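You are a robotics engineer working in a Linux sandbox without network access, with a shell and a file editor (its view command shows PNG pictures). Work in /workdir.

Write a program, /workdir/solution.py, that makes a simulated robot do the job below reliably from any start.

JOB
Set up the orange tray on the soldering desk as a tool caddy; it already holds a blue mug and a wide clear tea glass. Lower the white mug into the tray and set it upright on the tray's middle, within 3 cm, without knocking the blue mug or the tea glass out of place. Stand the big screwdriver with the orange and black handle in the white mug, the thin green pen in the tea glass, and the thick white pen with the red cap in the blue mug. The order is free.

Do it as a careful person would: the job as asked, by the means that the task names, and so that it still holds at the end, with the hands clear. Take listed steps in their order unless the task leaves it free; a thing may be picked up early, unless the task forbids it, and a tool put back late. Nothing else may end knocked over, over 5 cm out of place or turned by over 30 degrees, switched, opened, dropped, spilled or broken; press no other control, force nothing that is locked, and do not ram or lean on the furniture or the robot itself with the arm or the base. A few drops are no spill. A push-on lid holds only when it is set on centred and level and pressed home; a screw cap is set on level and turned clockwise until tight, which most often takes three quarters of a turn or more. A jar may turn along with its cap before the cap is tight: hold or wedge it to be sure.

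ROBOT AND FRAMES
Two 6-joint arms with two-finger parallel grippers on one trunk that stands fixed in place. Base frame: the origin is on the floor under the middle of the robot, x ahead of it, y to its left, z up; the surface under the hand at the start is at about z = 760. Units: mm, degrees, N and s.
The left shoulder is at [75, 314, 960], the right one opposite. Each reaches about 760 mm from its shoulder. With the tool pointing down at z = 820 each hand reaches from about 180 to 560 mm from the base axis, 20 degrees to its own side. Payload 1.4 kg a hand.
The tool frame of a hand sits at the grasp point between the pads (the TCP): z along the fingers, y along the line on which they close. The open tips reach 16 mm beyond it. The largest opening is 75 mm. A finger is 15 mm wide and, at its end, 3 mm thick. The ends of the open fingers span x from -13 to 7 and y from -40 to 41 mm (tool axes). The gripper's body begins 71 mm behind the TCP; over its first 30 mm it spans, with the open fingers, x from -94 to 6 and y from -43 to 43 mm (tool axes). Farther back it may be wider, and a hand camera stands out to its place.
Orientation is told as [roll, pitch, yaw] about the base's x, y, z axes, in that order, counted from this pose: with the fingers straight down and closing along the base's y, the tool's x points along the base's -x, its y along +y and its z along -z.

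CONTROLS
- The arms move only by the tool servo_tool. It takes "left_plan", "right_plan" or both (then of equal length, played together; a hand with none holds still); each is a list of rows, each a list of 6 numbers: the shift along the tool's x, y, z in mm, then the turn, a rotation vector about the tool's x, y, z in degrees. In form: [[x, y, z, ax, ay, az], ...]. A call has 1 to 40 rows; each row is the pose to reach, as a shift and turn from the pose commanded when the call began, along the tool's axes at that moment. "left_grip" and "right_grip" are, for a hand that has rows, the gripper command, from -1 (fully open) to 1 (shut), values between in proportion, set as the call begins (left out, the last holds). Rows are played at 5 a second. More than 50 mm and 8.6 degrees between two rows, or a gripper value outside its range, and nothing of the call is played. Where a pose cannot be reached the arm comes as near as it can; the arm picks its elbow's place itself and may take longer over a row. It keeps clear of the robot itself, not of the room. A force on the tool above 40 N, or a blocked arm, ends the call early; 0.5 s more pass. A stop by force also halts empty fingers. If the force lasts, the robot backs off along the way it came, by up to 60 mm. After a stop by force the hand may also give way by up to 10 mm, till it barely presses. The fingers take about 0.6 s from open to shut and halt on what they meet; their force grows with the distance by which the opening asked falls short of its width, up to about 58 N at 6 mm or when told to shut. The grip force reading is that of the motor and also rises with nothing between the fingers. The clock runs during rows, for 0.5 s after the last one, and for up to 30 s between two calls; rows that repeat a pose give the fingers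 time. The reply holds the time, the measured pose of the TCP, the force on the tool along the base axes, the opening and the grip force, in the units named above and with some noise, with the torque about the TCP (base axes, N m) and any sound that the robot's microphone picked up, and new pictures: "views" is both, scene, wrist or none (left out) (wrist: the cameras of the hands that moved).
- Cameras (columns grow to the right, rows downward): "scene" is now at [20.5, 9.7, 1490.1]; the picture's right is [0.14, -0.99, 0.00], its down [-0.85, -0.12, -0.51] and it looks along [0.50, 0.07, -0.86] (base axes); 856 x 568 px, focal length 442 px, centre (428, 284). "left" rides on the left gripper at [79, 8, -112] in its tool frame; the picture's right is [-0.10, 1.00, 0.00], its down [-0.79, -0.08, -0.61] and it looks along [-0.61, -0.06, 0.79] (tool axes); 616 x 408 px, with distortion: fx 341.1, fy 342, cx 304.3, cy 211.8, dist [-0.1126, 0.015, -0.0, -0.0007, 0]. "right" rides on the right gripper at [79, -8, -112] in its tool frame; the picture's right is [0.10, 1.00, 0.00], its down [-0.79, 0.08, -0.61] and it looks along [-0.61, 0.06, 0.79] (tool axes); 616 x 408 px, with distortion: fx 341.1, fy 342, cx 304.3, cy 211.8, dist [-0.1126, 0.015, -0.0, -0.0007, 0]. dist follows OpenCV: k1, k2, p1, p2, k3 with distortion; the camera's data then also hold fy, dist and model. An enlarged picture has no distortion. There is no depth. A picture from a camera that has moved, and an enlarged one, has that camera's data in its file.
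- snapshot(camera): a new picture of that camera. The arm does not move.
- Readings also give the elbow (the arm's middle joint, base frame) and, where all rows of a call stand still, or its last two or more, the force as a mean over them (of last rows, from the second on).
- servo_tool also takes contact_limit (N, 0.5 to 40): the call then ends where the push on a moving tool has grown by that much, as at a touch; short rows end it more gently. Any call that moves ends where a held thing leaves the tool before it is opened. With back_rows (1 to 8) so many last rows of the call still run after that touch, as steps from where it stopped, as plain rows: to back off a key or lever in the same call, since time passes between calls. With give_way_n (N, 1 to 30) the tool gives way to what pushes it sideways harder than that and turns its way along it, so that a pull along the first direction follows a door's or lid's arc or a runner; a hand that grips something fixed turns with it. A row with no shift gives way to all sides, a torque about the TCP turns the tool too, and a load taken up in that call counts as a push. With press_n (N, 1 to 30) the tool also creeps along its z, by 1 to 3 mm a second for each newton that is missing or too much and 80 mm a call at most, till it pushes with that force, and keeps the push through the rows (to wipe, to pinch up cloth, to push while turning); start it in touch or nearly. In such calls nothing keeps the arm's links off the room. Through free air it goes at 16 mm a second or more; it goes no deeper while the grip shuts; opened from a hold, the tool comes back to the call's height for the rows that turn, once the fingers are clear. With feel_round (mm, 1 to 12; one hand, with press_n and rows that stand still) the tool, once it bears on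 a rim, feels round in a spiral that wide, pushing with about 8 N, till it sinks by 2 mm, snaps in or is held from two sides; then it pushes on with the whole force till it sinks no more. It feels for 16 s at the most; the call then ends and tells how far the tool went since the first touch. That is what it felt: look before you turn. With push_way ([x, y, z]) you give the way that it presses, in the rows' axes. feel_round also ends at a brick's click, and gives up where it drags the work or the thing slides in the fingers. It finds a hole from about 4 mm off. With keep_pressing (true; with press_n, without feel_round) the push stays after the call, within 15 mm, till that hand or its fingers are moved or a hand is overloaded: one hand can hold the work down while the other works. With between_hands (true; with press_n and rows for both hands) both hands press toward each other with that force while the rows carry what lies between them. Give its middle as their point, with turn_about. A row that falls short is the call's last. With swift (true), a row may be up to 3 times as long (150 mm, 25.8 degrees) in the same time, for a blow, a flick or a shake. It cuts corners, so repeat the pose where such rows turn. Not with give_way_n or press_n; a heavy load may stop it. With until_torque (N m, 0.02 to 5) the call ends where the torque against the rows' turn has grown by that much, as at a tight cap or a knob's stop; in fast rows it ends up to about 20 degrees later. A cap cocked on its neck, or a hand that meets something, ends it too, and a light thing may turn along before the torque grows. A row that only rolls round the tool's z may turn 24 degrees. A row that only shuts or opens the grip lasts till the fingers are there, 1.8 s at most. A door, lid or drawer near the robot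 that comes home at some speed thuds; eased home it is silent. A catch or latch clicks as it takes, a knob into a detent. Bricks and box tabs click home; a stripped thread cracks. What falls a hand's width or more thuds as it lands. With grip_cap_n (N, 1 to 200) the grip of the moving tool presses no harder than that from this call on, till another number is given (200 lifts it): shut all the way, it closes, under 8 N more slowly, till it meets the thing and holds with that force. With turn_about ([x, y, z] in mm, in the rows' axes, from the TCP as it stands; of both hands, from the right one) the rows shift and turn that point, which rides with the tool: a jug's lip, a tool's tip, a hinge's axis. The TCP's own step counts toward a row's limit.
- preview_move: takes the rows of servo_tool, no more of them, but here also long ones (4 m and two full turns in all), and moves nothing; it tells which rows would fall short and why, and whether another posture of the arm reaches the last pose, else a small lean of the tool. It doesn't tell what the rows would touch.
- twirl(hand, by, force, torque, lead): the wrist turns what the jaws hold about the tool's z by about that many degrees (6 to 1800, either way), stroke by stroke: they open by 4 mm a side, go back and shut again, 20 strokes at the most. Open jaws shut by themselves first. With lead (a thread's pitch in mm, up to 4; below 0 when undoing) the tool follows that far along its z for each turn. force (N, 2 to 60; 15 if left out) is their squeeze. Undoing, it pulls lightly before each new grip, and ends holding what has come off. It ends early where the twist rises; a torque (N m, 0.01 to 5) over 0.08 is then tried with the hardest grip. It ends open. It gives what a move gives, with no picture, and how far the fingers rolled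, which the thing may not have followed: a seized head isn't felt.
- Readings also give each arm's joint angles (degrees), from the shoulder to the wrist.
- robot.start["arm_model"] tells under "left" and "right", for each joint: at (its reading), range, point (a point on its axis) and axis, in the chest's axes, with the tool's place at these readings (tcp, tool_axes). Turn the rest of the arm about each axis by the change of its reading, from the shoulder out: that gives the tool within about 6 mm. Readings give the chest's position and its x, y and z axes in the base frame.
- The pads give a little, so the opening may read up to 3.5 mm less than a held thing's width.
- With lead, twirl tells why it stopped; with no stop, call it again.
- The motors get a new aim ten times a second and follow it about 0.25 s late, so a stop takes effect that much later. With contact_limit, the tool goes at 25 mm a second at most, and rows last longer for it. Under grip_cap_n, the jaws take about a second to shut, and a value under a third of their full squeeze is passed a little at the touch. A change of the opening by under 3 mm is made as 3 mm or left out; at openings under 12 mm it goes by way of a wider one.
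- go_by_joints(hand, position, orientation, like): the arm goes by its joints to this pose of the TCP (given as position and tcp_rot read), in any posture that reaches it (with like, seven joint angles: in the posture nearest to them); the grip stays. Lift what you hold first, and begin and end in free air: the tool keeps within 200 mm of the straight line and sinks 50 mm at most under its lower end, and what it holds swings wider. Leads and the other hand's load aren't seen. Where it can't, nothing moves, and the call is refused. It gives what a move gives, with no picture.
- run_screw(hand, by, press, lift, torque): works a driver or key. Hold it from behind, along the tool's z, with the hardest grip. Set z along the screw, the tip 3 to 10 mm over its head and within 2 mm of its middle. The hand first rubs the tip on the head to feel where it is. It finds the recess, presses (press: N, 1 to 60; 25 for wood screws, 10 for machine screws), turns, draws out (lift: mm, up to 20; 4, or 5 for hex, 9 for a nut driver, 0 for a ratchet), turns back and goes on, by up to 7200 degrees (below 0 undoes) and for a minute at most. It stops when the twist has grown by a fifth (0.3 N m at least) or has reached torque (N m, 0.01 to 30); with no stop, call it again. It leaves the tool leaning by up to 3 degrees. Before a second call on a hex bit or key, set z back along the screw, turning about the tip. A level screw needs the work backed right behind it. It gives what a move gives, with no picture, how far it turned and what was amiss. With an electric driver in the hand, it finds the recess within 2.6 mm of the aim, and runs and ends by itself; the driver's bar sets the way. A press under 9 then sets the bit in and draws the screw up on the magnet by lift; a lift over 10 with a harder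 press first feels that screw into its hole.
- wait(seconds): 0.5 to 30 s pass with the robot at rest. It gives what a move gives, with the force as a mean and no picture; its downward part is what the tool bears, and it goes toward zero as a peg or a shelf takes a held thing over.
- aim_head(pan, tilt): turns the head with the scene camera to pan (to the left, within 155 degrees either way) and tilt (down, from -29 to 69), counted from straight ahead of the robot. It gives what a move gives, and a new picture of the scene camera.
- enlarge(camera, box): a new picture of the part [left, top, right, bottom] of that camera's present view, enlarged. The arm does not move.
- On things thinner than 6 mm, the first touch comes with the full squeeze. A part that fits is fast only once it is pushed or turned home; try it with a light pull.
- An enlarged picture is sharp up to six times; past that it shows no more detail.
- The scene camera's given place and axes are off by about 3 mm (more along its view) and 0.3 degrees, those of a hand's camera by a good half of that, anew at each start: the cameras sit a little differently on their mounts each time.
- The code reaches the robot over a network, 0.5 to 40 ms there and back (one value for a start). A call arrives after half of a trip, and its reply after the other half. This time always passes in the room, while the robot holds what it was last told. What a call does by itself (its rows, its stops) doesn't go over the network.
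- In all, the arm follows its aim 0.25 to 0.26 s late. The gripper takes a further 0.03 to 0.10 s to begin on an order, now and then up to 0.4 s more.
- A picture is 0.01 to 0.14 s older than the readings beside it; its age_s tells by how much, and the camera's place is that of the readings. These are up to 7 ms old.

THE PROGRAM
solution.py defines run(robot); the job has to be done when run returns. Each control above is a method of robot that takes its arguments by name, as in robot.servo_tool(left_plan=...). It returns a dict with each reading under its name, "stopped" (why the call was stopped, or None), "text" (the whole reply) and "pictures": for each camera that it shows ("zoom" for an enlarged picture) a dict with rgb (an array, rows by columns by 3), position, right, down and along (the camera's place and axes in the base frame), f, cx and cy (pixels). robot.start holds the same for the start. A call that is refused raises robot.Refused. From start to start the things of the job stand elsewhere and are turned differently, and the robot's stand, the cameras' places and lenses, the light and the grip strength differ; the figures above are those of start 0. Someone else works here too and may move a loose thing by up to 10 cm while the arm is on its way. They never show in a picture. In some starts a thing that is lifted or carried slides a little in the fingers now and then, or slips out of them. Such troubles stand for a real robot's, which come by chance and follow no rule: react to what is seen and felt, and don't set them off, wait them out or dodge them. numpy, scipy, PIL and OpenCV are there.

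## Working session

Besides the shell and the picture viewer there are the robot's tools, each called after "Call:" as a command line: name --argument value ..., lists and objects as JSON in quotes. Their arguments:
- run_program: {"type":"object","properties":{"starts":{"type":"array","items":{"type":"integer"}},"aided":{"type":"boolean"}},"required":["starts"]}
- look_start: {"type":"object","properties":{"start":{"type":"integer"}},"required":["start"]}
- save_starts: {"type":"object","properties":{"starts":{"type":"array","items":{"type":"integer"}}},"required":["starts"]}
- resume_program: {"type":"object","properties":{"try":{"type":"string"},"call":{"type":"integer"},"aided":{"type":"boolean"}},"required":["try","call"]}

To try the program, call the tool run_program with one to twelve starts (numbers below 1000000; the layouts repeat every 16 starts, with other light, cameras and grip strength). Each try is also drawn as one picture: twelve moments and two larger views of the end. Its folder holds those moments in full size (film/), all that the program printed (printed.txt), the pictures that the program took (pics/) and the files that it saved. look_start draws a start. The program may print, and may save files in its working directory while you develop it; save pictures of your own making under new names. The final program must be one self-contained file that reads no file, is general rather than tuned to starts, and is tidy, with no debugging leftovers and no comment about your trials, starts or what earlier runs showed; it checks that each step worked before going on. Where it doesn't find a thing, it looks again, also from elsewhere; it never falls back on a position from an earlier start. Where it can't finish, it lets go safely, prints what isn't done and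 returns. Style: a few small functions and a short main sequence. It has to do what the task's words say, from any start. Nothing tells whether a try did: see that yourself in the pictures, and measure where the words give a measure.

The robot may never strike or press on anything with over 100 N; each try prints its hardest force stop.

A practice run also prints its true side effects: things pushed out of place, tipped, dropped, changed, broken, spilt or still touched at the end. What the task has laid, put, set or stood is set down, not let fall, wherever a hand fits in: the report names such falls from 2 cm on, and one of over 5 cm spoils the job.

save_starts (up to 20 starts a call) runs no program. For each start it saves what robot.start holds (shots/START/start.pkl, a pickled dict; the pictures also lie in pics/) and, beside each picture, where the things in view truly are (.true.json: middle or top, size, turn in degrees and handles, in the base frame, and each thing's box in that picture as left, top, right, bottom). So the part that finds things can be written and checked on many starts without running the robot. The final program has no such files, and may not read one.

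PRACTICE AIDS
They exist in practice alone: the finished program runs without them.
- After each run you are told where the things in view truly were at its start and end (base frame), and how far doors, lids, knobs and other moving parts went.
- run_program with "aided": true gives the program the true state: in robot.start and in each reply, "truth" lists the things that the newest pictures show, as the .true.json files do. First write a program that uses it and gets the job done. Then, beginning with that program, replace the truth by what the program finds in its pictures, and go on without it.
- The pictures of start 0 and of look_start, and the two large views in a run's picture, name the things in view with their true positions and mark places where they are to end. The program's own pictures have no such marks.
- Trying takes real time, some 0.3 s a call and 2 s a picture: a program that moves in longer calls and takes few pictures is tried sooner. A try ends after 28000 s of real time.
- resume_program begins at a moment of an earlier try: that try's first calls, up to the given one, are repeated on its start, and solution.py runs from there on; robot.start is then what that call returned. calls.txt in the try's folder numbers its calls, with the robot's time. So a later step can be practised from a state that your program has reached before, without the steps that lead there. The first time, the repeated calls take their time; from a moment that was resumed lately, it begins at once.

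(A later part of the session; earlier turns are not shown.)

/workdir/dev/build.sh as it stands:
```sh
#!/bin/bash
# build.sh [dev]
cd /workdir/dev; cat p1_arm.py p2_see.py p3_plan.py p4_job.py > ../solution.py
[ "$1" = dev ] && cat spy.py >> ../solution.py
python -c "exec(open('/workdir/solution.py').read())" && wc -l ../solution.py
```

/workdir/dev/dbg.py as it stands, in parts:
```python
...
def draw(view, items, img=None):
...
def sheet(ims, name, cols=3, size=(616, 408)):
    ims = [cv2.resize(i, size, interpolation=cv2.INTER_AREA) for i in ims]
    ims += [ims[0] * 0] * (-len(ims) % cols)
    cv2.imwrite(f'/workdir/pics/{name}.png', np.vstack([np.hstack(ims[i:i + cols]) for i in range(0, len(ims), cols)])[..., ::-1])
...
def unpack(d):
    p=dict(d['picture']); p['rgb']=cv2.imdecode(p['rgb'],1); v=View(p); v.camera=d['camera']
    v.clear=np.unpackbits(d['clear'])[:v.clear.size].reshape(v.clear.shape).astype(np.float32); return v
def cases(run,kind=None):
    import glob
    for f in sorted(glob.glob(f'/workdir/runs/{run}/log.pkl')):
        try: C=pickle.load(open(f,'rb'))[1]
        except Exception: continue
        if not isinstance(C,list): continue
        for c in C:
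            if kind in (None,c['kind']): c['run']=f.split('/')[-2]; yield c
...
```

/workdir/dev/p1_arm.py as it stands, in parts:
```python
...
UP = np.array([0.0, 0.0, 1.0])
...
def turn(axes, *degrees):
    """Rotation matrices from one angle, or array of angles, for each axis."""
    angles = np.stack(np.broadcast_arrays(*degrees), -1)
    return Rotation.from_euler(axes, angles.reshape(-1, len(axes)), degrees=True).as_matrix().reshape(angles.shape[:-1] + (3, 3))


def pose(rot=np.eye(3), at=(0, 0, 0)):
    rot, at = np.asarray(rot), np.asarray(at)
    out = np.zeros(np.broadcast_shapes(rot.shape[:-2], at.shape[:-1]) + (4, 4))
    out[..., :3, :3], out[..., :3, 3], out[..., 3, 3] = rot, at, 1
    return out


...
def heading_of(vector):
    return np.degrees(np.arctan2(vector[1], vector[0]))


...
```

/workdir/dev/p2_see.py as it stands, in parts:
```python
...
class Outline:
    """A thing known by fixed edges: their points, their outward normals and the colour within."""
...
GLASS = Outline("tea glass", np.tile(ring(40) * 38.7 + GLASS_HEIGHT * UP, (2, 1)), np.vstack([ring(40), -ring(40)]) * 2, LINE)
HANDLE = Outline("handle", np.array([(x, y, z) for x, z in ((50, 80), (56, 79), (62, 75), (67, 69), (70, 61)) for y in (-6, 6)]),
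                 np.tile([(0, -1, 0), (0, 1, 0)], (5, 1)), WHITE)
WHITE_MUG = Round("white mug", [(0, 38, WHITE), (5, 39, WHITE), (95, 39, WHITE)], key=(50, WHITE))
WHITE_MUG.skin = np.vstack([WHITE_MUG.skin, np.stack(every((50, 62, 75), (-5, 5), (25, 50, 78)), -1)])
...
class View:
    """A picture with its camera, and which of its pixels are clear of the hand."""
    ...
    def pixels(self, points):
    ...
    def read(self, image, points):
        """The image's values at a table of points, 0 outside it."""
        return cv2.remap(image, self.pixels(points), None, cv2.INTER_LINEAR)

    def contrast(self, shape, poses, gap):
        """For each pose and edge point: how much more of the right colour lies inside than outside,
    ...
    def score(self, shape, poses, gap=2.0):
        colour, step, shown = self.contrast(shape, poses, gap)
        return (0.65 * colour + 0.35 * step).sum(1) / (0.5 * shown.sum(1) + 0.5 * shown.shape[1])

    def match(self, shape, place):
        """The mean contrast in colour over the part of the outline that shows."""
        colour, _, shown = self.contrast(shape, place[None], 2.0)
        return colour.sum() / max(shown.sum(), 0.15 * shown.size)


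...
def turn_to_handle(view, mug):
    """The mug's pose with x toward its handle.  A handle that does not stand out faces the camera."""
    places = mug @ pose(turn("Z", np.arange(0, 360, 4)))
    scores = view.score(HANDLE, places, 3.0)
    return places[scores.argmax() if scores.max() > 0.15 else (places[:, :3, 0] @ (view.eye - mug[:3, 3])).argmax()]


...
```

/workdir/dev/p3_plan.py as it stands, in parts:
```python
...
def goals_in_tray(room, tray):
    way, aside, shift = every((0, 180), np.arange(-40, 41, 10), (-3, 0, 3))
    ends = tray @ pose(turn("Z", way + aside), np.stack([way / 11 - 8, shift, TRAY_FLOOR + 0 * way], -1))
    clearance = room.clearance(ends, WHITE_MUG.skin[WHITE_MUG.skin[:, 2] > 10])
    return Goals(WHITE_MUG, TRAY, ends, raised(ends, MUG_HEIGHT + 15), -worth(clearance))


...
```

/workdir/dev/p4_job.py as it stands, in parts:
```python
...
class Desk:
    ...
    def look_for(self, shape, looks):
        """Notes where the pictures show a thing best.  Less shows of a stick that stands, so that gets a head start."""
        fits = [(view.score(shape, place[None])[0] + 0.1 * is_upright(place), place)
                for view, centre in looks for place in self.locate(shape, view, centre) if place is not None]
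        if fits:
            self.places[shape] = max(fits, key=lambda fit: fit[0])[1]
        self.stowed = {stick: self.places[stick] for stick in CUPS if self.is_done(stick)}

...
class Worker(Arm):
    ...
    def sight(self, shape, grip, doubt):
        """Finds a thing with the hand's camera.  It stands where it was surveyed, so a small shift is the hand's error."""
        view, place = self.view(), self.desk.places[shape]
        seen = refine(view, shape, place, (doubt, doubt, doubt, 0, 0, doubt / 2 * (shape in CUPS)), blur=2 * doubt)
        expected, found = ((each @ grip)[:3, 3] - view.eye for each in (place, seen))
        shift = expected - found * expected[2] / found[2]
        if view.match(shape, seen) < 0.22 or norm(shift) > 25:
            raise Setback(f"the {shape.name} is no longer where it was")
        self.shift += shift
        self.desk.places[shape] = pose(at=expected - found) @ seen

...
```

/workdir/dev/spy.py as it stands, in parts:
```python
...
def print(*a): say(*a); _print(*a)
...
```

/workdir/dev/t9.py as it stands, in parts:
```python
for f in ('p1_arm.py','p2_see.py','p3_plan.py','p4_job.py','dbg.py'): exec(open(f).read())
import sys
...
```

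View /workdir/pics/a.png

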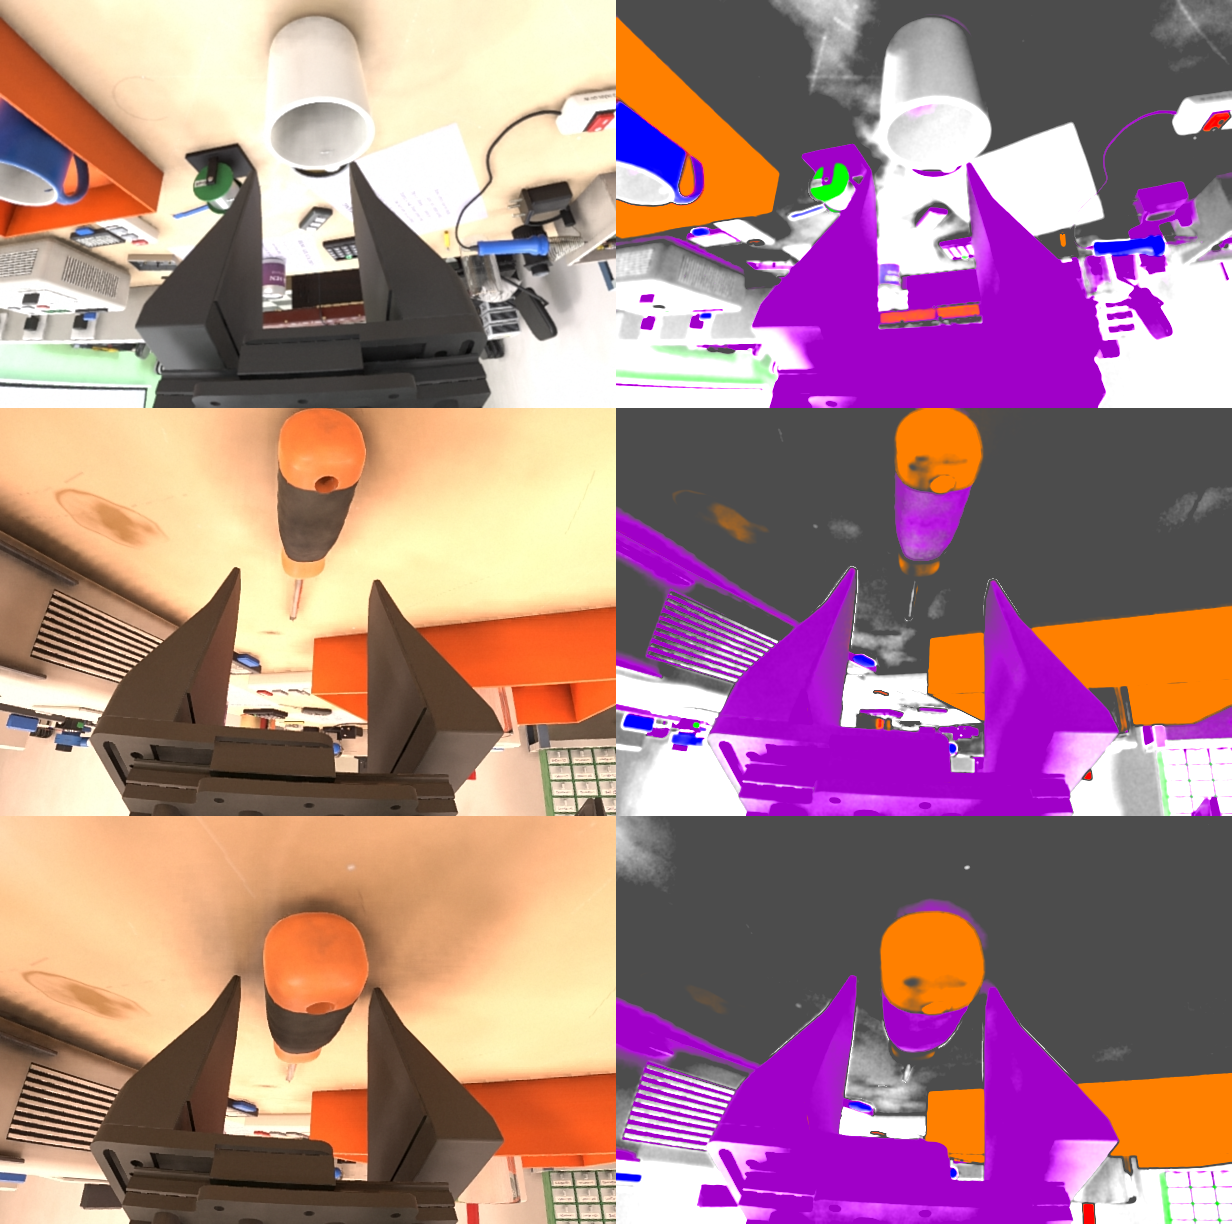

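```bash
cd /workdir; cat > dev/t17.py <<'E'
for f in ('p1_arm','p2_see','dbg'): exec(open(f'/workdir/dev/{f}.py').read())
ims=[]; seen=set(); S=[]
for c in cases('01[5-9]*','survey'):
    if not c['truth'] or 'white mug' not in c['places'] or len(c['views'])<4: continue
    m=c['places']['white mug']; key=(c['run'],tuple(np.round(m[:2,3]/30)))
    if key in seen: continue
    seen.add(key)
    T=min([t for t in c['truth'] if t['name']=='mug'],key=lambda t:norm(np.array(t['centre'][:2])-m[:2,3]))
    V=[unpack(x) for x in c['views'][1:4]]; v=max(V,key=lambda v:v.score(WHITE_MUG,m[None])[0])
    S.append((c['run'],v.picture,v.camera,m,T['yaw']))
    f=turn_to_handle(v,m); print(c['run'],T['yaw'],round(heading_of(f[:3,0])), round(v.score(HANDLE,f[None],3.)[0],2))
    u,w=v.pixels(m[None,:3,3]+50*UP)[0].astype(int); im=draw(v,[(HANDLE,pose(turn('Z',T['yaw']),m[:3,3]),(255,0,0))])
    im=cv2.copyMakeBorder(im,200,200,200,200,0); ims.append(im[w+200-130:w+200+110,u+200-120:u+200+120])
pickle.dump(S,open('/tmp/handles.pkl','wb'))
sheet(ims[:18],'a',cols=6,size=(300,300))
E
OPENBLAS_NUM_THREADS=1 python dev/t17.py
```

```text
015_start2 0.0 0 0.3
015_start2 -39.0 -40 0.53
015_start2 -33.0 -32 0.56
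015_start3 0.0 0 0.35
015_start3 3.0 4 0.34
015_start3 -33.0 -32 0.59
015_start4 0.0 0 0.33
015_start4 -21.0 -20 0.7
015_start4 -14.0 -12 0.76
015_start6 0.0 0 0.41
015_start6 -41.0 -40 0.55
016_start0 0.0 0 0.4
016_start0 34.0 32 0.73
016_start2 0.0 0 0.32
016_start2 -37.0 -36 0.54
016_start3 0.0 0 0.37
016_start3 29.0 28 0.65
016_start4 0.0 0 0.34
016_start4 2.0 4 0.3
016_start4 -42.0 -40 0.57
017_start2 0.0 0 0.33
017_start2 -36.0 -36 0.53
017_start5 0.0 0 0.34
017_start5 3.0 0 0.33
017_start5 -24.0 -24 0.73
017_start7 0.0 -4 0.43
017_start7 -32.0 -32 0.62
017_start8 0.0 -24 0.39
017_start8 60.0 60 0.69
```

View /workdir/pics/a.png

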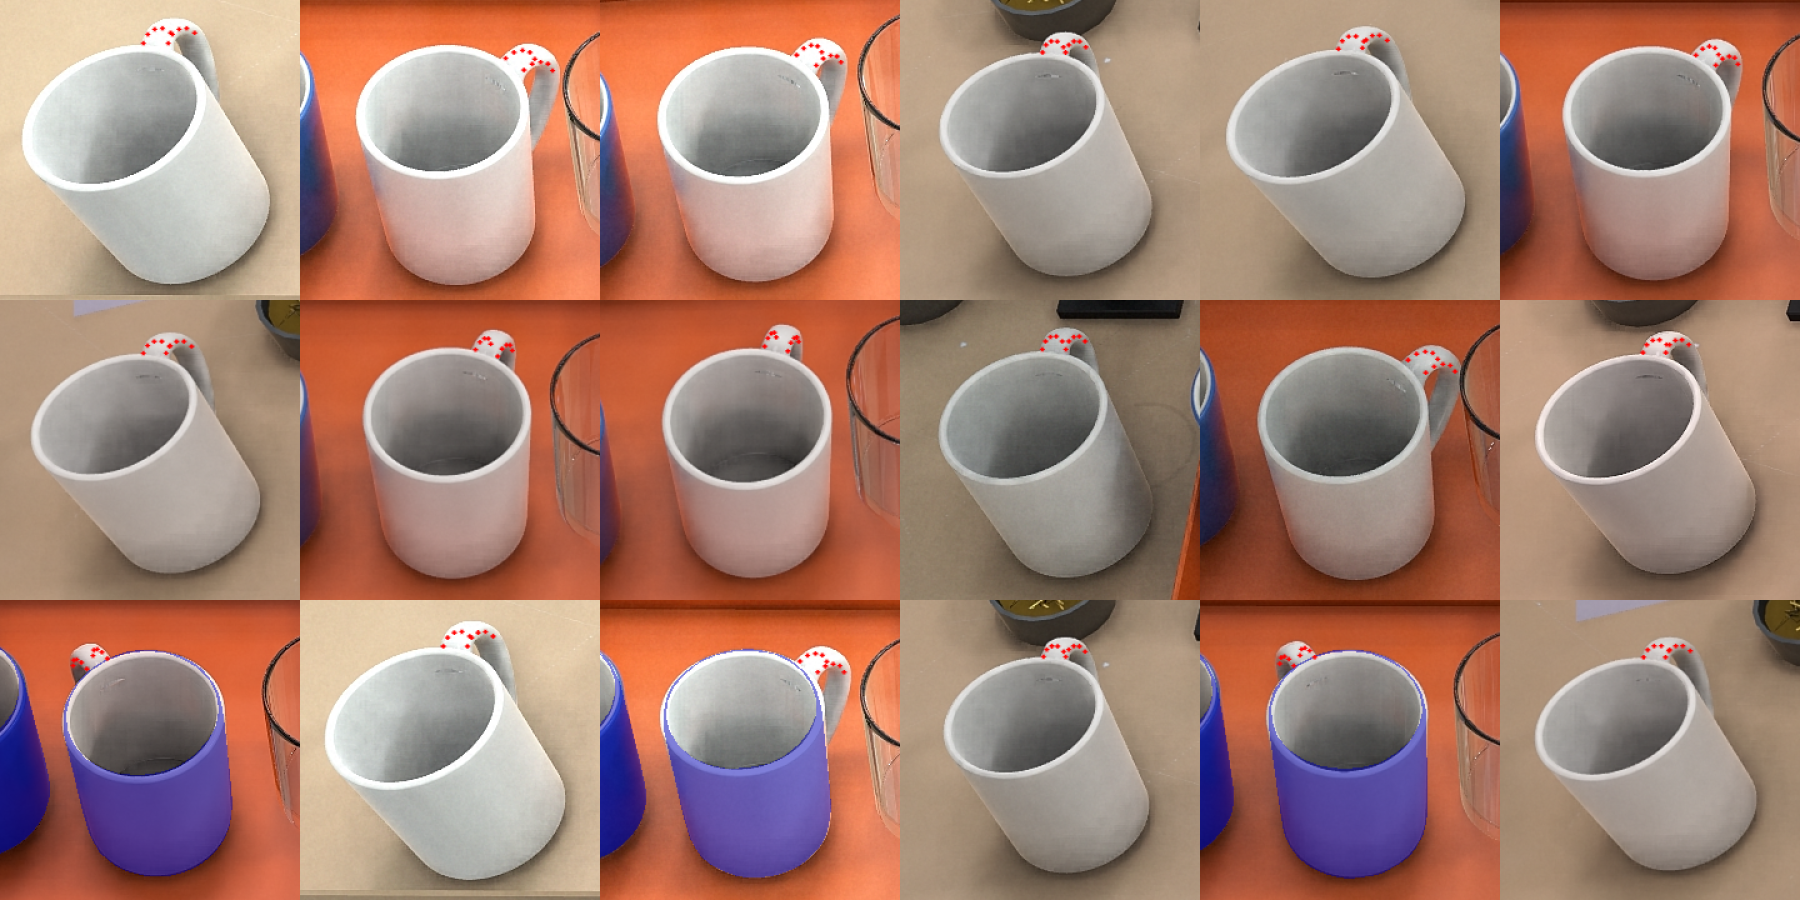

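```bash
cd /workdir; cat > dev/t18.py <<'E'
for f in ('p1_arm','p2_see','dbg'): exec(open(f'/workdir/dev/{f}.py').read())
S=pickle.load(open('/tmp/handles.pkl','rb'))
H2 = Outline("handle", np.array([(x, y, z) for x, z in ((50, 81), (56, 80), (62, 77), (67, 72), (71, 65), (73, 56)) for y in (-6.5, 6.5)]),
                 np.tile([(0, -1, 0), (0, 1, 0)], (6, 1)), WHITE)
for run,pic,cam,m,yaw in S:
    v=View(pic); v.camera=cam; A=np.arange(-180,180,4); places=pose(turn('Z',A),m[:3,3]); out=[]
    for H,gap in ((HANDLE,3.),(H2,3.),(H2,4.)):
        col,step,sh=v.contrast(H,places,gap)
        for sc in ((.65*col+.35*step).reshape(len(A),-1,2).min(2).mean(1),(.4*col+.6*step).reshape(len(A),-1,2).min(2).mean(1)):
            far=np.abs((A-yaw+180)%360-180)>14
            out.append(f"{A[sc.argmax()]-yaw:4.0f} {sc[~far].max():.2f}/{sc[far].max():.2f}")
    print(run,yaw,*out,sep=' |')
E
OPENBLAS_NUM_THREADS=1 python dev/t18.py
```

```text
015_start2 |0.0 |   0 0.20/0.13 |   0 0.30/0.20 |   0 0.17/0.10 |   0 0.27/0.19 |   0 0.23/0.11 |   0 0.35/0.19
015_start2 |-39.0 |  -1 0.37/0.26 |  -1 0.44/0.37 |  -1 0.37/0.23 |  -1 0.49/0.40 |  -1 0.45/0.25 |  -1 0.58/0.42
015_start2 |-33.0 | -19 0.40/0.47 | -19 0.48/0.67 |   1 0.31/0.30 | -19 0.39/0.47 |   1 0.42/0.29 |   1 0.51/0.47
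015_start3 |0.0 |   0 0.22/0.13 |   0 0.37/0.23 |   0 0.26/0.10 |   0 0.43/0.21 |   0 0.28/0.16 |   0 0.46/0.34
015_start3 |3.0 |   1 0.23/0.09 |   1 0.39/0.18 |  -3 0.23/0.09 |   1 0.36/0.18 |  -3 0.29/0.08 |   1 0.46/0.19
015_start3 |-33.0 |   1 0.42/0.22 |   1 0.51/0.41 |   1 0.48/0.20 |   1 0.61/0.33 |   1 0.49/0.25 |   1 0.62/0.43
015_start4 |0.0 |   0 0.26/0.09 |   0 0.40/0.18 |   0 0.23/0.08 |   0 0.40/0.17 |   0 0.32/0.09 |   0 0.50/0.20
015_start4 |-21.0 |   1 0.51/0.18 |   1 0.62/0.28 |   1 0.56/0.16 |   1 0.66/0.28 |   1 0.65/0.20 |   1 0.72/0.33
015_start4 |-14.0 |   2 0.55/0.15 |   2 0.72/0.29 |   2 0.61/0.14 |   2 0.76/0.26 |   2 0.81/0.17 |   2 0.88/0.33
015_start6 |0.0 |   0 0.21/0.14 |   0 0.35/0.24 |   0 0.29/0.14 |   0 0.47/0.23 |   0 0.35/0.17 |   0 0.52/0.33
015_start6 |-41.0 |   1 0.43/0.24 |   1 0.51/0.40 |   1 0.42/0.24 |   1 0.56/0.40 |   1 0.52/0.27 |   1 0.67/0.45
016_start0 |0.0 |   0 0.32/0.12 |   0 0.49/0.23 |   0 0.32/0.11 |   0 0.49/0.19 |   0 0.37/0.13 |   0 0.54/0.24
016_start0 |34.0 |  -2 0.58/0.23 |  -2 0.69/0.40 |  -2 0.66/0.23 |  -2 0.73/0.38 |  -2 0.77/0.26 |  -2 0.82/0.47
016_start2 |0.0 |   0 0.23/0.12 |   0 0.34/0.19 |   0 0.23/0.11 |   0 0.36/0.19 |   0 0.27/0.13 |   0 0.41/0.21
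016_start2 |-37.0 |   1 0.44/0.32 |   1 0.51/0.50 |   1 0.35/0.24 |   1 0.49/0.41 |   1 0.41/0.30 |   1 0.55/0.49
016_start3 |0.0 |   0 0.23/0.12 |   0 0.40/0.26 |   0 0.26/0.12 |   0 0.43/0.27 |   0 0.29/0.16 |   0 0.47/0.34
016_start3 |29.0 |  -1 0.59/0.23 |  -1 0.67/0.36 |  -1 0.63/0.19 |  -1 0.71/0.33 |  -1 0.73/0.22 |  -1 0.79/0.37
016_start4 |0.0 |   0 0.27/0.13 |   0 0.42/0.19 |   0 0.23/0.09 |   0 0.40/0.17 |   0 0.32/0.09 |   0 0.50/0.19
016_start4 |2.0 |   2 0.20/0.12 |   2 0.34/0.26 |  -2 0.23/0.09 |  -2 0.34/0.21 |  -2 0.23/0.13 |   2 0.36/0.26
016_start4 |-42.0 |  -2 0.35/0.31 |   2 0.50/0.49 |  -2 0.46/0.31 |  -2 0.59/0.47 |   2 0.49/0.30 |   2 0.65/0.46
017_start2 |0.0 |   0 0.22/0.11 |   0 0.34/0.20 |   0 0.22/0.10 |   0 0.34/0.19 |   0 0.27/0.13 |   0 0.41/0.22
017_start2 |-36.0 |   0 0.45/0.26 |   0 0.51/0.47 |   0 0.39/0.25 |   0 0.53/0.42 |   0 0.41/0.30 |   0 0.56/0.47
017_start5 |0.0 |   0 0.30/0.07 |   0 0.48/0.18 |   0 0.25/0.07 |   0 0.44/0.16 |   0 0.33/0.08 |   0 0.52/0.18
017_start5 |3.0 |   1 0.23/0.10 |   1 0.40/0.19 |  -3 0.22/0.08 |   1 0.36/0.18 |   1 0.27/0.09 |   1 0.45/0.20
017_start5 |-24.0 |   0 0.57/0.21 |   0 0.66/0.38 |   0 0.63/0.22 |   0 0.71/0.39 |   0 0.69/0.34 |   0 0.75/0.53
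017_start7 |0.0 | -48 0.25/0.27 | -48 0.39/0.50 |   0 0.30/0.28 |   0 0.46/0.42 |  36 0.35/0.36 |  36 0.54/0.54
017_start7 |-32.0 |   0 0.44/0.24 |   0 0.54/0.39 |   0 0.48/0.20 |   0 0.60/0.36 |   0 0.56/0.26 |   0 0.71/0.43
017_start8 |0.0 |   0 0.29/0.24 | -24 0.39/0.42 |   0 0.26/0.17 |   0 0.41/0.30 |   0 0.34/0.23 |   0 0.50/0.38
017_start8 |60.0 |   0 0.46/0.37 |   0 0.63/0.59 |   0 0.56/0.25 |   0 0.73/0.45 |   0 0.65/0.30 |   0 0.78/0.51
```

```bash
cd /workdir; cat > dev/t18.py <<'E'
for f in ('p1_arm','p2_see','dbg'): exec(open(f'/workdir/dev/{f}.py').read())
S=pickle.load(open('/tmp/handles.pkl','rb'))
H2 = Outline("handle", np.array([(x, y, z) for x, z in ((50, 81), (56, 80), (62, 77), (67, 72), (71, 65), (73, 56)) for y in (-6.5, 6.5)]),
                 np.tile([(0, -1, 0), (0, 1, 0)], (6, 1)), WHITE)
M=[]
for run,pic,cam,m,yaw in S:
    v=View(pic); v.camera=cam; A=np.arange(-180,180,4); places=pose(turn('Z',A),m[:3,3]); out=[]
    for gap in (2.5,3,3.5,4):
        col,step,sh=v.contrast(H2,places,gap); mix=(.65*col+.35*step); mn=mix.reshape(len(A),-1,2).min(2).mean(1)
        for sc in (mix.mean(1),mn,(mix.mean(1)+mn)/2):
            far=np.abs((A-yaw+180)%360-180)>14
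            out.append(sc[~far].max()-sc[far].max())
    M.append(out)
np.set_printoptions(precision=2); print(np.sort(M,0)[:4])
E
OPENBLAS_NUM_THREADS=1 python dev/t18.py
```

```text
[[ 0.07 -0.03  0.09  0.08  0.01  0.11  0.07  0.04  0.09  0.07 -0.01  0.08]
 [ 0.15  0.01  0.1   0.17  0.02  0.12  0.17  0.06  0.12  0.17  0.1   0.09]
 [ 0.18  0.03  0.11  0.21  0.07  0.12  0.21  0.1   0.14  0.18  0.11  0.15]
 [ 0.19  0.06  0.11  0.22  0.09  0.13  0.25  0.11  0.16  0.25  0.11  0.2 ]]
```

```bash
cd /workdir/dev; python - <<'E'
def sub(f, a, b):
    s=open(f).read(); assert s.count(a)==1,(f,a,s.count(a)); open(f,'w').write(s.replace(a,b))
f='p2_see.py'
sub(f,'''HANDLE = Outline("handle", np.array([(x, y, z) for x, z in ((50, 80), (56, 79), (62, 75), (67, 69), (70, 61)) for y in (-6, 6)]),
                 np.tile([(0, -1, 0), (0, 1, 0)], (5, 1)), WHITE)
''','''ARCH = ((50, 81), (56, 80), (62, 77), (67, 72), (71, 65), (73, 56))
HANDLE = Outline("handle", np.array([(x, y, z) for x, z in ARCH for y in (-6.5, 6.5)]), np.tile([(0, -1, 0), (0, 1, 0)], (6, 1)), WHITE)
''')
sub(f,'''    def match(self, shape, place):
        """The mean contrast in colour over the part of the outline that shows."""
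        colour, _, shown = self.contrast(shape, place[None], 2.0)
        return colour.sum() / max(shown.sum(), 0.15 * shown.size)
''','''    def match(self, shape, place, lenience=0):
        """The mean contrast in colour over the part of the outline that shows; with lenience, any contrast counts in part."""
        colour, step, shown = self.contrast(shape, place[None], 2.0)
        return (colour + lenience * (step - colour)).sum() / max(shown.sum(), 0.15 * shown.size)
''')
sub('p4_job.py','view.match(shape, seen) < 0.22','view.match(shape, seen, 0.35) < 0.29')
sub('p3_plan.py','np.arange(-40, 41, 10), (-3, 0, 3)','np.arange(-32, 33, 8), (-3, 0, 3)')
E
(OPENBLAS_NUM_THREADS=1 python t9.py 0 1 2 3 4 5 6 7 > /tmp/a.txt 2>&1 &  OPENBLAS_NUM_THREADS=1 python t9.py 8 9 10 11 12 13 14 15 > /tmp/b.txt 2>&1; wait); cat /tmp/a.txt /tmp/b.txt | cut -d'|' -f1,2; ./build.sh dev; cd ..; rm -f trace.txt; OPENBLAS_NUM_THREADS=1 timeout 400 python dev/t13.py '017_start[28]'
```

```text
0 | mug z60 pick c30 j26 t25 put[-9] c22 j20 t25 v0.60 l0 
1 | mug z58 pick c30 j41 t33 put[-6] c29 j19 t33 v0.41 l0 
2 | mug z58 pick c30 j40 t33 put[-6] c29 j26 t33 v0.49 l0 
3 | mug z58 pick c30 j32 t33 put[-6] c29 j23 t33 v0.45 l0 
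/workdir/dev/t9.py:19: RuntimeWarning: invalid value encountered in arccos
  return f"{'z%.0f'%grip[2,3]} pick c{rm.round_hand(h[None],spread_for(sh))[0]:.0f} j{arm.margin(h):.0f} t{np.degrees(np.arccos(-h[2,2])):.0f} put[{r[k]:.0f}] c{rm.round_hand(e[None],goals.opening)[0]:.0f} j{arm.margin(e):.0f} t{np.degrees(np.arccos(-e[2,2])):.0f} v{abs(unit(HEAD-e[:3,3])@e[:3,1]):.2f} l{np.degrees(np.arccos(abs(P[sh][2,2]))):.0f}"
4 | mug z60 pick c30 j19 t25 put[-12] c16 j19 t25 v0.55 lnan 
5 | mug z60 pick c30 j31 t25 put[-8] c24 j20 t25 v0.38 l0 
6 | mug z60 pick c30 j28 t25 put[-9] c22 j20 t25 v0.60 l0 
7 | mug z60 pick c30 j24 t25 put[-12] c16 j19 t25 v0.55 lnan 
8 | mug z60 pick c30 j18 t15 put[-5] c28 j23 t15 v0.56 l0 
/workdir/dev/t9.py:19: RuntimeWarning: invalid value encountered in arccos
  return f"{'z%.0f'%grip[2,3]} pick c{rm.round_hand(h[None],spread_for(sh))[0]:.0f} j{arm.margin(h):.0f} t{np.degrees(np.arccos(-h[2,2])):.0f} put[{r[k]:.0f}] c{rm.round_hand(e[None],goals.opening)[0]:.0f} j{arm.margin(e):.0f} t{np.degrees(np.arccos(-e[2,2])):.0f} v{abs(unit(HEAD-e[:3,3])@e[:3,1]):.2f} l{np.degrees(np.arccos(abs(P[sh][2,2]))):.0f}"
9 | mug z60 pick c30 j28 t25 put[-12] c16 j19 t25 v0.55 lnan 
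10 | mug z58 pick c30 j40 t33 put[-6] c29 j19 t33 v0.41 l0 
11 | mug z57 pick c30 j40 t40 put[-10] c22 j20 t40 v0.40 l0 
12 | mug z60 pick c30 j21 t25 put[-9] c22 j20 t25 v0.60 l0 
13 | mug z60 pick c30 j29 t15 put[-5] c28 j19 t15 v0.54 l0 
14 | mug z57 pick c30 j26 t40 put[-14] c18 j19 t40 v0.31 l0 
15 | mug z57 pick c30 j31 t40 put[-14] c18 j19 t40 v0.31 l0 
1039 ../solution.py
7_start2 | 8 | whi ly S   -   L 2/33 78/86 4/35 | gre ly S   -   L 77/71 73/82 22/39 | scr ly S   -   L 10/32 66/76 23/33
7_start2 | 71 | whi UP S 22/37 L 17/26   -   3/33 | gre ly S   -   L 78/72 73/82 22/39 | scr ly S   -   L 27/32 67/77 22/33
7_start2 | 100 | whi UP S 22/37 L 15/25   -   4/34 | gre UP S 66/75 L 49/64 36/53 22/39 | scr ly S   -   L 17/34 67/77 23/32
7_start2 | 129 | whi UP S 22/37 L 3/33   -   4/34 | gre UP S 67/75 L 49/64 35/53 21/39 | scr ly S   -   L 17/35 63/75 22/33
7_start2 | 150 | whi UP S 23/37 L 19/23   -   5/35 | gre UP S 67/76 L 49/66 36/53 21/39 | scr ly S   -   L 17/35 64/77 13/31
7_start2 | 196 | whi UP S 21/38 L 4/34   -   4/35 | gre UP S 66/76 L 49/66 36/53 26/39 | scr UP S 72/72 L 31/40 18/38 23/32
7_start8 | 8 | whi ly S   -   L 1/34 81/88 1/34 | gre ly S   -   L 21/36 78/85 27/41 | scr ly S   -   L 21/31 68/78 23/34
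7_start8 | 69 | whi UP S 50/50 L 58/52   -   57/51 | gre ly S   -   L 21/37 78/85 28/42 | scr ly S   -   L 21/31 69/79 16/29
7_start8 | 98 | whi UP S 51/50 L 59/53   -   60/53 | gre UP S 66/77 L 63/73 39/48 28/41 | scr ly S   -   L 21/31 69/79 18/29
7_start8 | 208 | whi UP S 50/50 L 59/53   -   58/52 | gre UP S 67/79 L 63/73 39/48 28/42 | scr UP S 64/65 L 35/45 13/33 19/29
```

```bash
cd /workdir/dev; sed -i 's/np.arange(-32, 33, 8), (-3, 0, 3)/np.arange(-40, 41, 10), (-3, 0, 3)/' p3_plan.py; sed -i 's/+ 0.1 \* is_upright/+ 0.15 * is_upright/' p4_job.py; ./build.sh dev; cd ..; rm -f trace.txt
```

```text
1039 ../solution.py
```

Call:
run_program --starts '[9,10,11,12]' --aided true

```text
start 9: the program ran to its end; ended at 317 s after 141 calls; force stops 0; side effects: none; picture: runs/018_start9/film.png
truly, at the start (base frame, mm): mug middle [506.0, 298.0, 807.0], turned 0.0 degrees; dispatch tray top [495.0, 51.0, 763.0], turned -90.0 degrees; pen middle [434.0, -195.0, 765.0], turned -92.0 degrees; tea glass middle [504.0, -48.0, 809.0], turned -90.0 degrees; cross screwdriver middle [543.0, -293.0, 775.0], turned 95.0 degrees; flux pen middle [390.0, -238.0, 767.0], turned -89.0 degrees; mug middle [513.0, 148.0, 810.0], turned 0.0 degrees; cracked ballast board middle [450.0, -500.0, 772.0], turned -90.0 degrees; desk spares drawer middle [488.0, -550.0, 659.0], slid to 0.0 (shut 0.0, open 312.0); white projector lens shutter middle [742.0, -396.0, 815.0], slid to 0.0 (shut 0.0, open 66.0); brass wool pot middle [645.0, 400.0, 769.0], turned -90.0 degrees; soldering iron power switch middle [650.0, 710.0, 788.0], turned to -7.0 degrees (shut -7.0, open 7.0); dispatch tray middle [495.0, 51.0, 790.0], turned -90.0 degrees; iron cord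 switch middle [650.0, 710.0, 772.0], turned -90.0 degrees; white projector focus dial middle [800.0, -390.0, 868.0], turned to 0.0 degrees (shut 0.0, open 120.0); multimeter range dial middle [705.0, -570.0, 806.0], turned to 0.0 degrees (shut 0.0, open 120.0)
truly, at the end (base frame, mm): mug middle [503.0, 42.0, 810.0], turned -34.0 degrees; pen middle [512.0, -38.0, 831.0], turned 62.0 degrees; tea glass middle [504.0, -48.0, 809.0], turned -90.0 degrees; cross screwdriver middle [493.0, 84.0, 864.0], turned -90.0 degrees; flux pen middle [505.0, 156.0, 834.0], turned 17.0 degrees; mug middle [513.0, 148.0, 810.0], turned 0.0 degrees; new lamp module middle [450.0, -650.0, 790.0], turned -90.0 degrees; cracked ballast board middle [450.0, -500.0, 772.0], turned -90.0 degrees; desk spares drawer middle [488.0, -550.0, 659.0], slid to 0.0 (shut 0.0, open 312.0)
truly, parts that move: desk spares drawer slides from 0 (shut) to 312 (open) mm: 0 at the start, 0 to 0 on the way, 0 at the end; white projector lens shutter slides from 0 (shut) to 66 (open) mm: 0 at the start, 0 to 0 on the way, 0 at the end; soldering iron power switch turns from -7 (shut) to 7 (open) degrees: -7 at the start, -7 to -7 on the way, -7 at the end; white projector focus dial turns from 0 (shut) to 120 (open) degrees: 0 at the start, 0 to 0 on the way, 0 at the end; multimeter range dial turns from 0 (shut) to 120 (open) degrees: 0 at the start, 0 to 0 on the way, 0 at the end; white projector lamp cover turns from 0 (shut) to 105 (open) degrees: -0 at the start, -0 to -0 on the way, -0 at the end; air conditioner remote battery lid turns from 0 (shut) to 105 (open) degrees: -0 at the start, -0 to -0 on the way, -0 at the end; solder spool reel turns from 0 (shut) to 360 (open) degrees: 0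 at the start, 0 to 0 on the way, 0 at the end
Setback: the white mug is no longer where it was
Not in place: nothing

start 10: the program ran to its end; ended at 324 s after 143 calls; force stops 0; side effects: none; picture: runs/018_start10/film.png
truly, at the start (base frame, mm): mug middle [476.0, 296.0, 807.0], turned 0.0 degrees; dispatch tray top [545.0, 1.0, 763.0], turned -90.0 degrees; pen middle [488.0, -386.0, 765.0], turned -150.0 degrees; tea glass middle [554.0, -98.0, 809.0], turned -90.0 degrees; cross screwdriver middle [633.0, -364.0, 775.0], turned -107.0 degrees; flux pen middle [495.0, -272.0, 767.0], turned -118.0 degrees; mug middle [563.0, 98.0, 810.0], turned 0.0 degrees; cracked ballast board middle [500.0, -550.0, 772.0], turned -90.0 degrees; solder spool reel middle [695.0, 225.0, 800.0], turned to 0.0 degrees (shut 0.0, open 360.0); brass wool pot middle [695.0, 350.0, 769.0], turned -90.0 degrees; solder spool middle [695.0, 235.0, 790.0], turned -90.0 degrees; dispatch tray middle [545.0, 1.0, 790.0], turned -90.0 degrees; desk spares drawer middle [538.0, -600.0, 659.0], slid to 0.0 (shut 0.0, open 312.0); white projector lens shutter middle [792.0, -446.0, 815.0], slid to 0.0 (shut 0.0, open 66.0); pry stick middle [794.0, 146.0, 763.0], turned -75.0 degrees; air conditioner remote battery lid middle [716.0, 0.0, 793.0], turned to -0.0 degrees (shut 0.0, open 105.0)
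truly, at the end (base frame, mm): mug middle [554.0, -11.0, 810.0], turned -33.0 degrees; pen middle [560.0, -88.0, 832.0], turned -113.0 degrees; tea glass middle [554.0, -98.0, 809.0], turned -90.0 degrees; cross screwdriver middle [564.0, 20.0, 864.0], turned -133.0 degrees; flux pen middle [560.0, 110.0, 834.0], turned 18.0 degrees; mug middle [563.0, 98.0, 810.0], turned 0.0 degrees; cracked ballast board middle [500.0, -550.0, 772.0], turned -90.0 degrees; new lamp module middle [500.0, -700.0, 790.0], turned -90.0 degrees; desk spares drawer middle [538.0, -600.0, 659.0], slid to 0.0 (shut 0.0, open 312.0)
truly, parts that move: solder spool reel turns from 0 (shut) to 360 (open) degrees: 0 at the start, 0 to 0 on the way, 0 at the end; desk spares drawer slides from 0 (shut) to 312 (open) mm: 0 at the start, 0 to 0 on the way, 0 at the end; white projector lens shutter slides from 0 (shut) to 66 (open) mm: 0 at the start, 0 to 0 on the way, 0 at the end; air conditioner remote battery lid turns from 0 (shut) to 105 (open) degrees: -0 at the start, -0 to -0 on the way, -0 at the end; air conditioner remote down button slides from 0 (shut) to 3 (open) mm: -0 at the start, -0 to -0 on the way, -0 at the end; shutter key fob down button slides from 0 (shut) to 3 (open) mm: -0 at the start, -0 to -0 on the way, -0 at the end; air conditioner remote up button slides from 0 (shut) to 3 (open) mm: -0 at the start, -0 to -0 on the way, -0 at the end; air conditioner remote power button slides from 0 (shut) to 3 (open) mm: -0 at the start, -0 to -0 on the way, -0 at the end
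Setback: the white mug is no longer where it was
Not in place: nothing

start 11: the program ran to its end; ended at 401 s after 176 calls; force stops 0; side effects: none; picture: runs/018_start11/film.png
truly, at the start (base frame, mm): mug middle [499.0, 359.0, 807.0], turned 0.0 degrees; dispatch tray top [595.0, 51.0, 763.0], turned -90.0 degrees; pen middle [559.0, -181.0, 765.0], turned -108.0 degrees; tea glass middle [604.0, -48.0, 809.0], turned -90.0 degrees; cross screwdriver middle [655.0, -230.0, 775.0], turned -68.0 degrees; flux pen middle [470.0, -290.0, 767.0], turned 96.0 degrees; mug middle [613.0, 148.0, 810.0], turned 0.0 degrees; cracked ballast board middle [550.0, -500.0, 772.0], turned -90.0 degrees; rechargeable cell middle [730.0, -440.0, 785.0], turned -90.0 degrees; desk spares drawer middle [588.0, -550.0, 659.0], slid to 0.0 (shut 0.0, open 312.0); new lamp module middle [550.0, -650.0, 790.0], turned -90.0 degrees; dispatch tray middle [595.0, 51.0, 790.0], turned -90.0 degrees
truly, at the end (base frame, mm): mug middle [601.0, 32.0, 810.0], turned -48.0 degrees; pen middle [615.0, -42.0, 832.0], turned 31.0 degrees; tea glass middle [604.0, -48.0, 809.0], turned -90.0 degrees; cross screwdriver middle [608.0, 44.0, 860.0], turned -164.0 degrees; flux pen middle [598.0, 154.0, 834.0], turned -48.0 degrees; mug middle [613.0, 148.0, 810.0], turned 0.0 degrees; cracked ballast board middle [550.0, -500.0, 772.0], turned -90.0 degrees; new lamp module middle [550.0, -650.0, 790.0], turned -90.0 degrees
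truly, parts that move: desk spares drawer slides from 0 (shut) to 312 (open) mm: 0 at the start, 0 to 0 on the way, 0 at the end; air conditioner remote battery lid turns from 0 (shut) to 105 (open) degrees: -0 at the start, -0 to -0 on the way, -0 at the end; solder spool reel turns from 0 (shut) to 360 (open) degrees: 0 at the start, 0 to 0 on the way, 0 at the end; air conditioner remote down button slides from 0 (shut) to 3 (open) mm: -0 at the start, -0 to -0 on the way, -0 at the end; shutter key fob down button slides from 0 (shut) to 3 (open) mm: -0 at the start, -0 to -0 on the way, -0 at the end; air conditioner remote up button slides from 0 (shut) to 3 (open) mm: -0 at the start, -0 to -0 on the way, -0 at the end; air conditioner remote power button slides from 0 (shut) to 3 (open) mm: -0 at the start, -0 to -0 on the way, -0 at the end; white projector lens shutter slides from 0 (shut) to 66 (open) mm: 0 at the start, 0 to 0 on the way, 0 at the end
Setback: stopped in row 15 (left hand): the held thing left the tool; the commanded pose is now the measured one
Setback: the white pen has slid in the fingers
Not in place: nothing

start 12: the program ran to its end; ended at 625 s after 261 calls; force stops 0; side effects: none; picture: runs/018_start12/film.png
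truly, at the start (base frame, mm): mug middle [495.0, 458.0, 807.0], turned 0.0 degrees; dispatch tray top [495.0, 101.0, 763.0], turned -90.0 degrees; pen middle [570.0, -104.0, 765.0], turned -9.0 degrees; tea glass middle [504.0, 2.0, 809.0], turned -90.0 degrees; cross screwdriver middle [516.0, -306.0, 775.0], turned 155.0 degrees; flux pen middle [390.0, -130.0, 767.0], turned 136.0 degrees; mug middle [513.0, 198.0, 810.0], turned 0.0 degrees; cracked ballast board middle [450.0, -450.0, 772.0], turned -90.0 degrees; rechargeable cell middle [630.0, -390.0, 785.0], turned -90.0 degrees; desk spares drawer middle [488.0, -500.0, 659.0], slid to 0.0 (shut 0.0, open 312.0); new lamp module middle [450.0, -600.0, 790.0], turned -90.0 degrees; white projector lens shutter middle [742.0, -346.0, 815.0], slid to 0.0 (shut 0.0, open 66.0); brass wool pot middle [645.0, 450.0, 769.0], turned -90.0 degrees; black meter probe middle [735.0, -450.0, 767.0], turned 0.0 degrees; white projector focus dial middle [800.0, -340.0, 868.0], turned to 0.0 degrees (shut 0.0, open 120.0); soldering iron power switch middle [650.0, 760.0, 788.0], turned to -7.0 degrees (shut -7.0, open 7.0)
truly, at the end (base frame, mm): mug middle [489.0, 87.0, 810.0], turned -126.0 degrees; pen middle [665.0, -120.0, 766.0], turned -16.0 degrees; tea glass middle [504.0, 2.0, 809.0], turned -90.0 degrees; cross screwdriver middle [531.0, 109.0, 864.0], turned -156.0 degrees; flux pen middle [505.0, 208.0, 834.0], turned -68.0 degrees; mug middle [513.0, 198.0, 810.0], turned 0.0 degrees; new lamp module middle [450.0, -600.0, 790.0], turned -90.0 degrees; cracked ballast board middle [450.0, -450.0, 772.0], turned -90.0 degrees; desk spares drawer middle [488.0, -500.0, 659.0], slid to 0.0 (shut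 0.0, open 312.0)
truly, parts that move: desk spares drawer slides from 0 (shut) to 312 (open) mm: 0 at the start, 0 to 0 on the way, 0 at the end; white projector lens shutter slides from 0 (shut) to 66 (open) mm: 0 at the start, 0 to 0 on the way, 0 at the end; white projector focus dial turns from 0 (shut) to 120 (open) degrees: 0 at the start, 0 to 0 on the way, 0 at the end; soldering iron power switch turns from -7 (shut) to 7 (open) degrees: -7 at the start, -7 to -7 on the way, -7 at the end; air conditioner remote battery lid turns from 0 (shut) to 105 (open) degrees: -0 at the start, -0 to -0 on the way, -0 at the end; solder spool reel turns from 0 (shut) to 360 (open) degrees: 0 at the start, 0 to 0 on the way, 0 at the end; air conditioner remote down button slides from 0 (shut) to 3 (open) mm: -0 at the start, -0 to -0 on the way, -0 at the end; shutter key fob down button slides from 0 (shut) to 3 (open) mm: -0 at the start, -0 to -0 on the way, -0 at the end
Setback: the green pen has slid in the fingers
Setback: the green pen has slid in the fingers
Setback: the green pen does not go down into its place
Setback: the green pen has slid in the fingers
Setback: the green pen has slid in the fingers
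Setback: the green pen has slid in the fingers
Not in place: green pen
```

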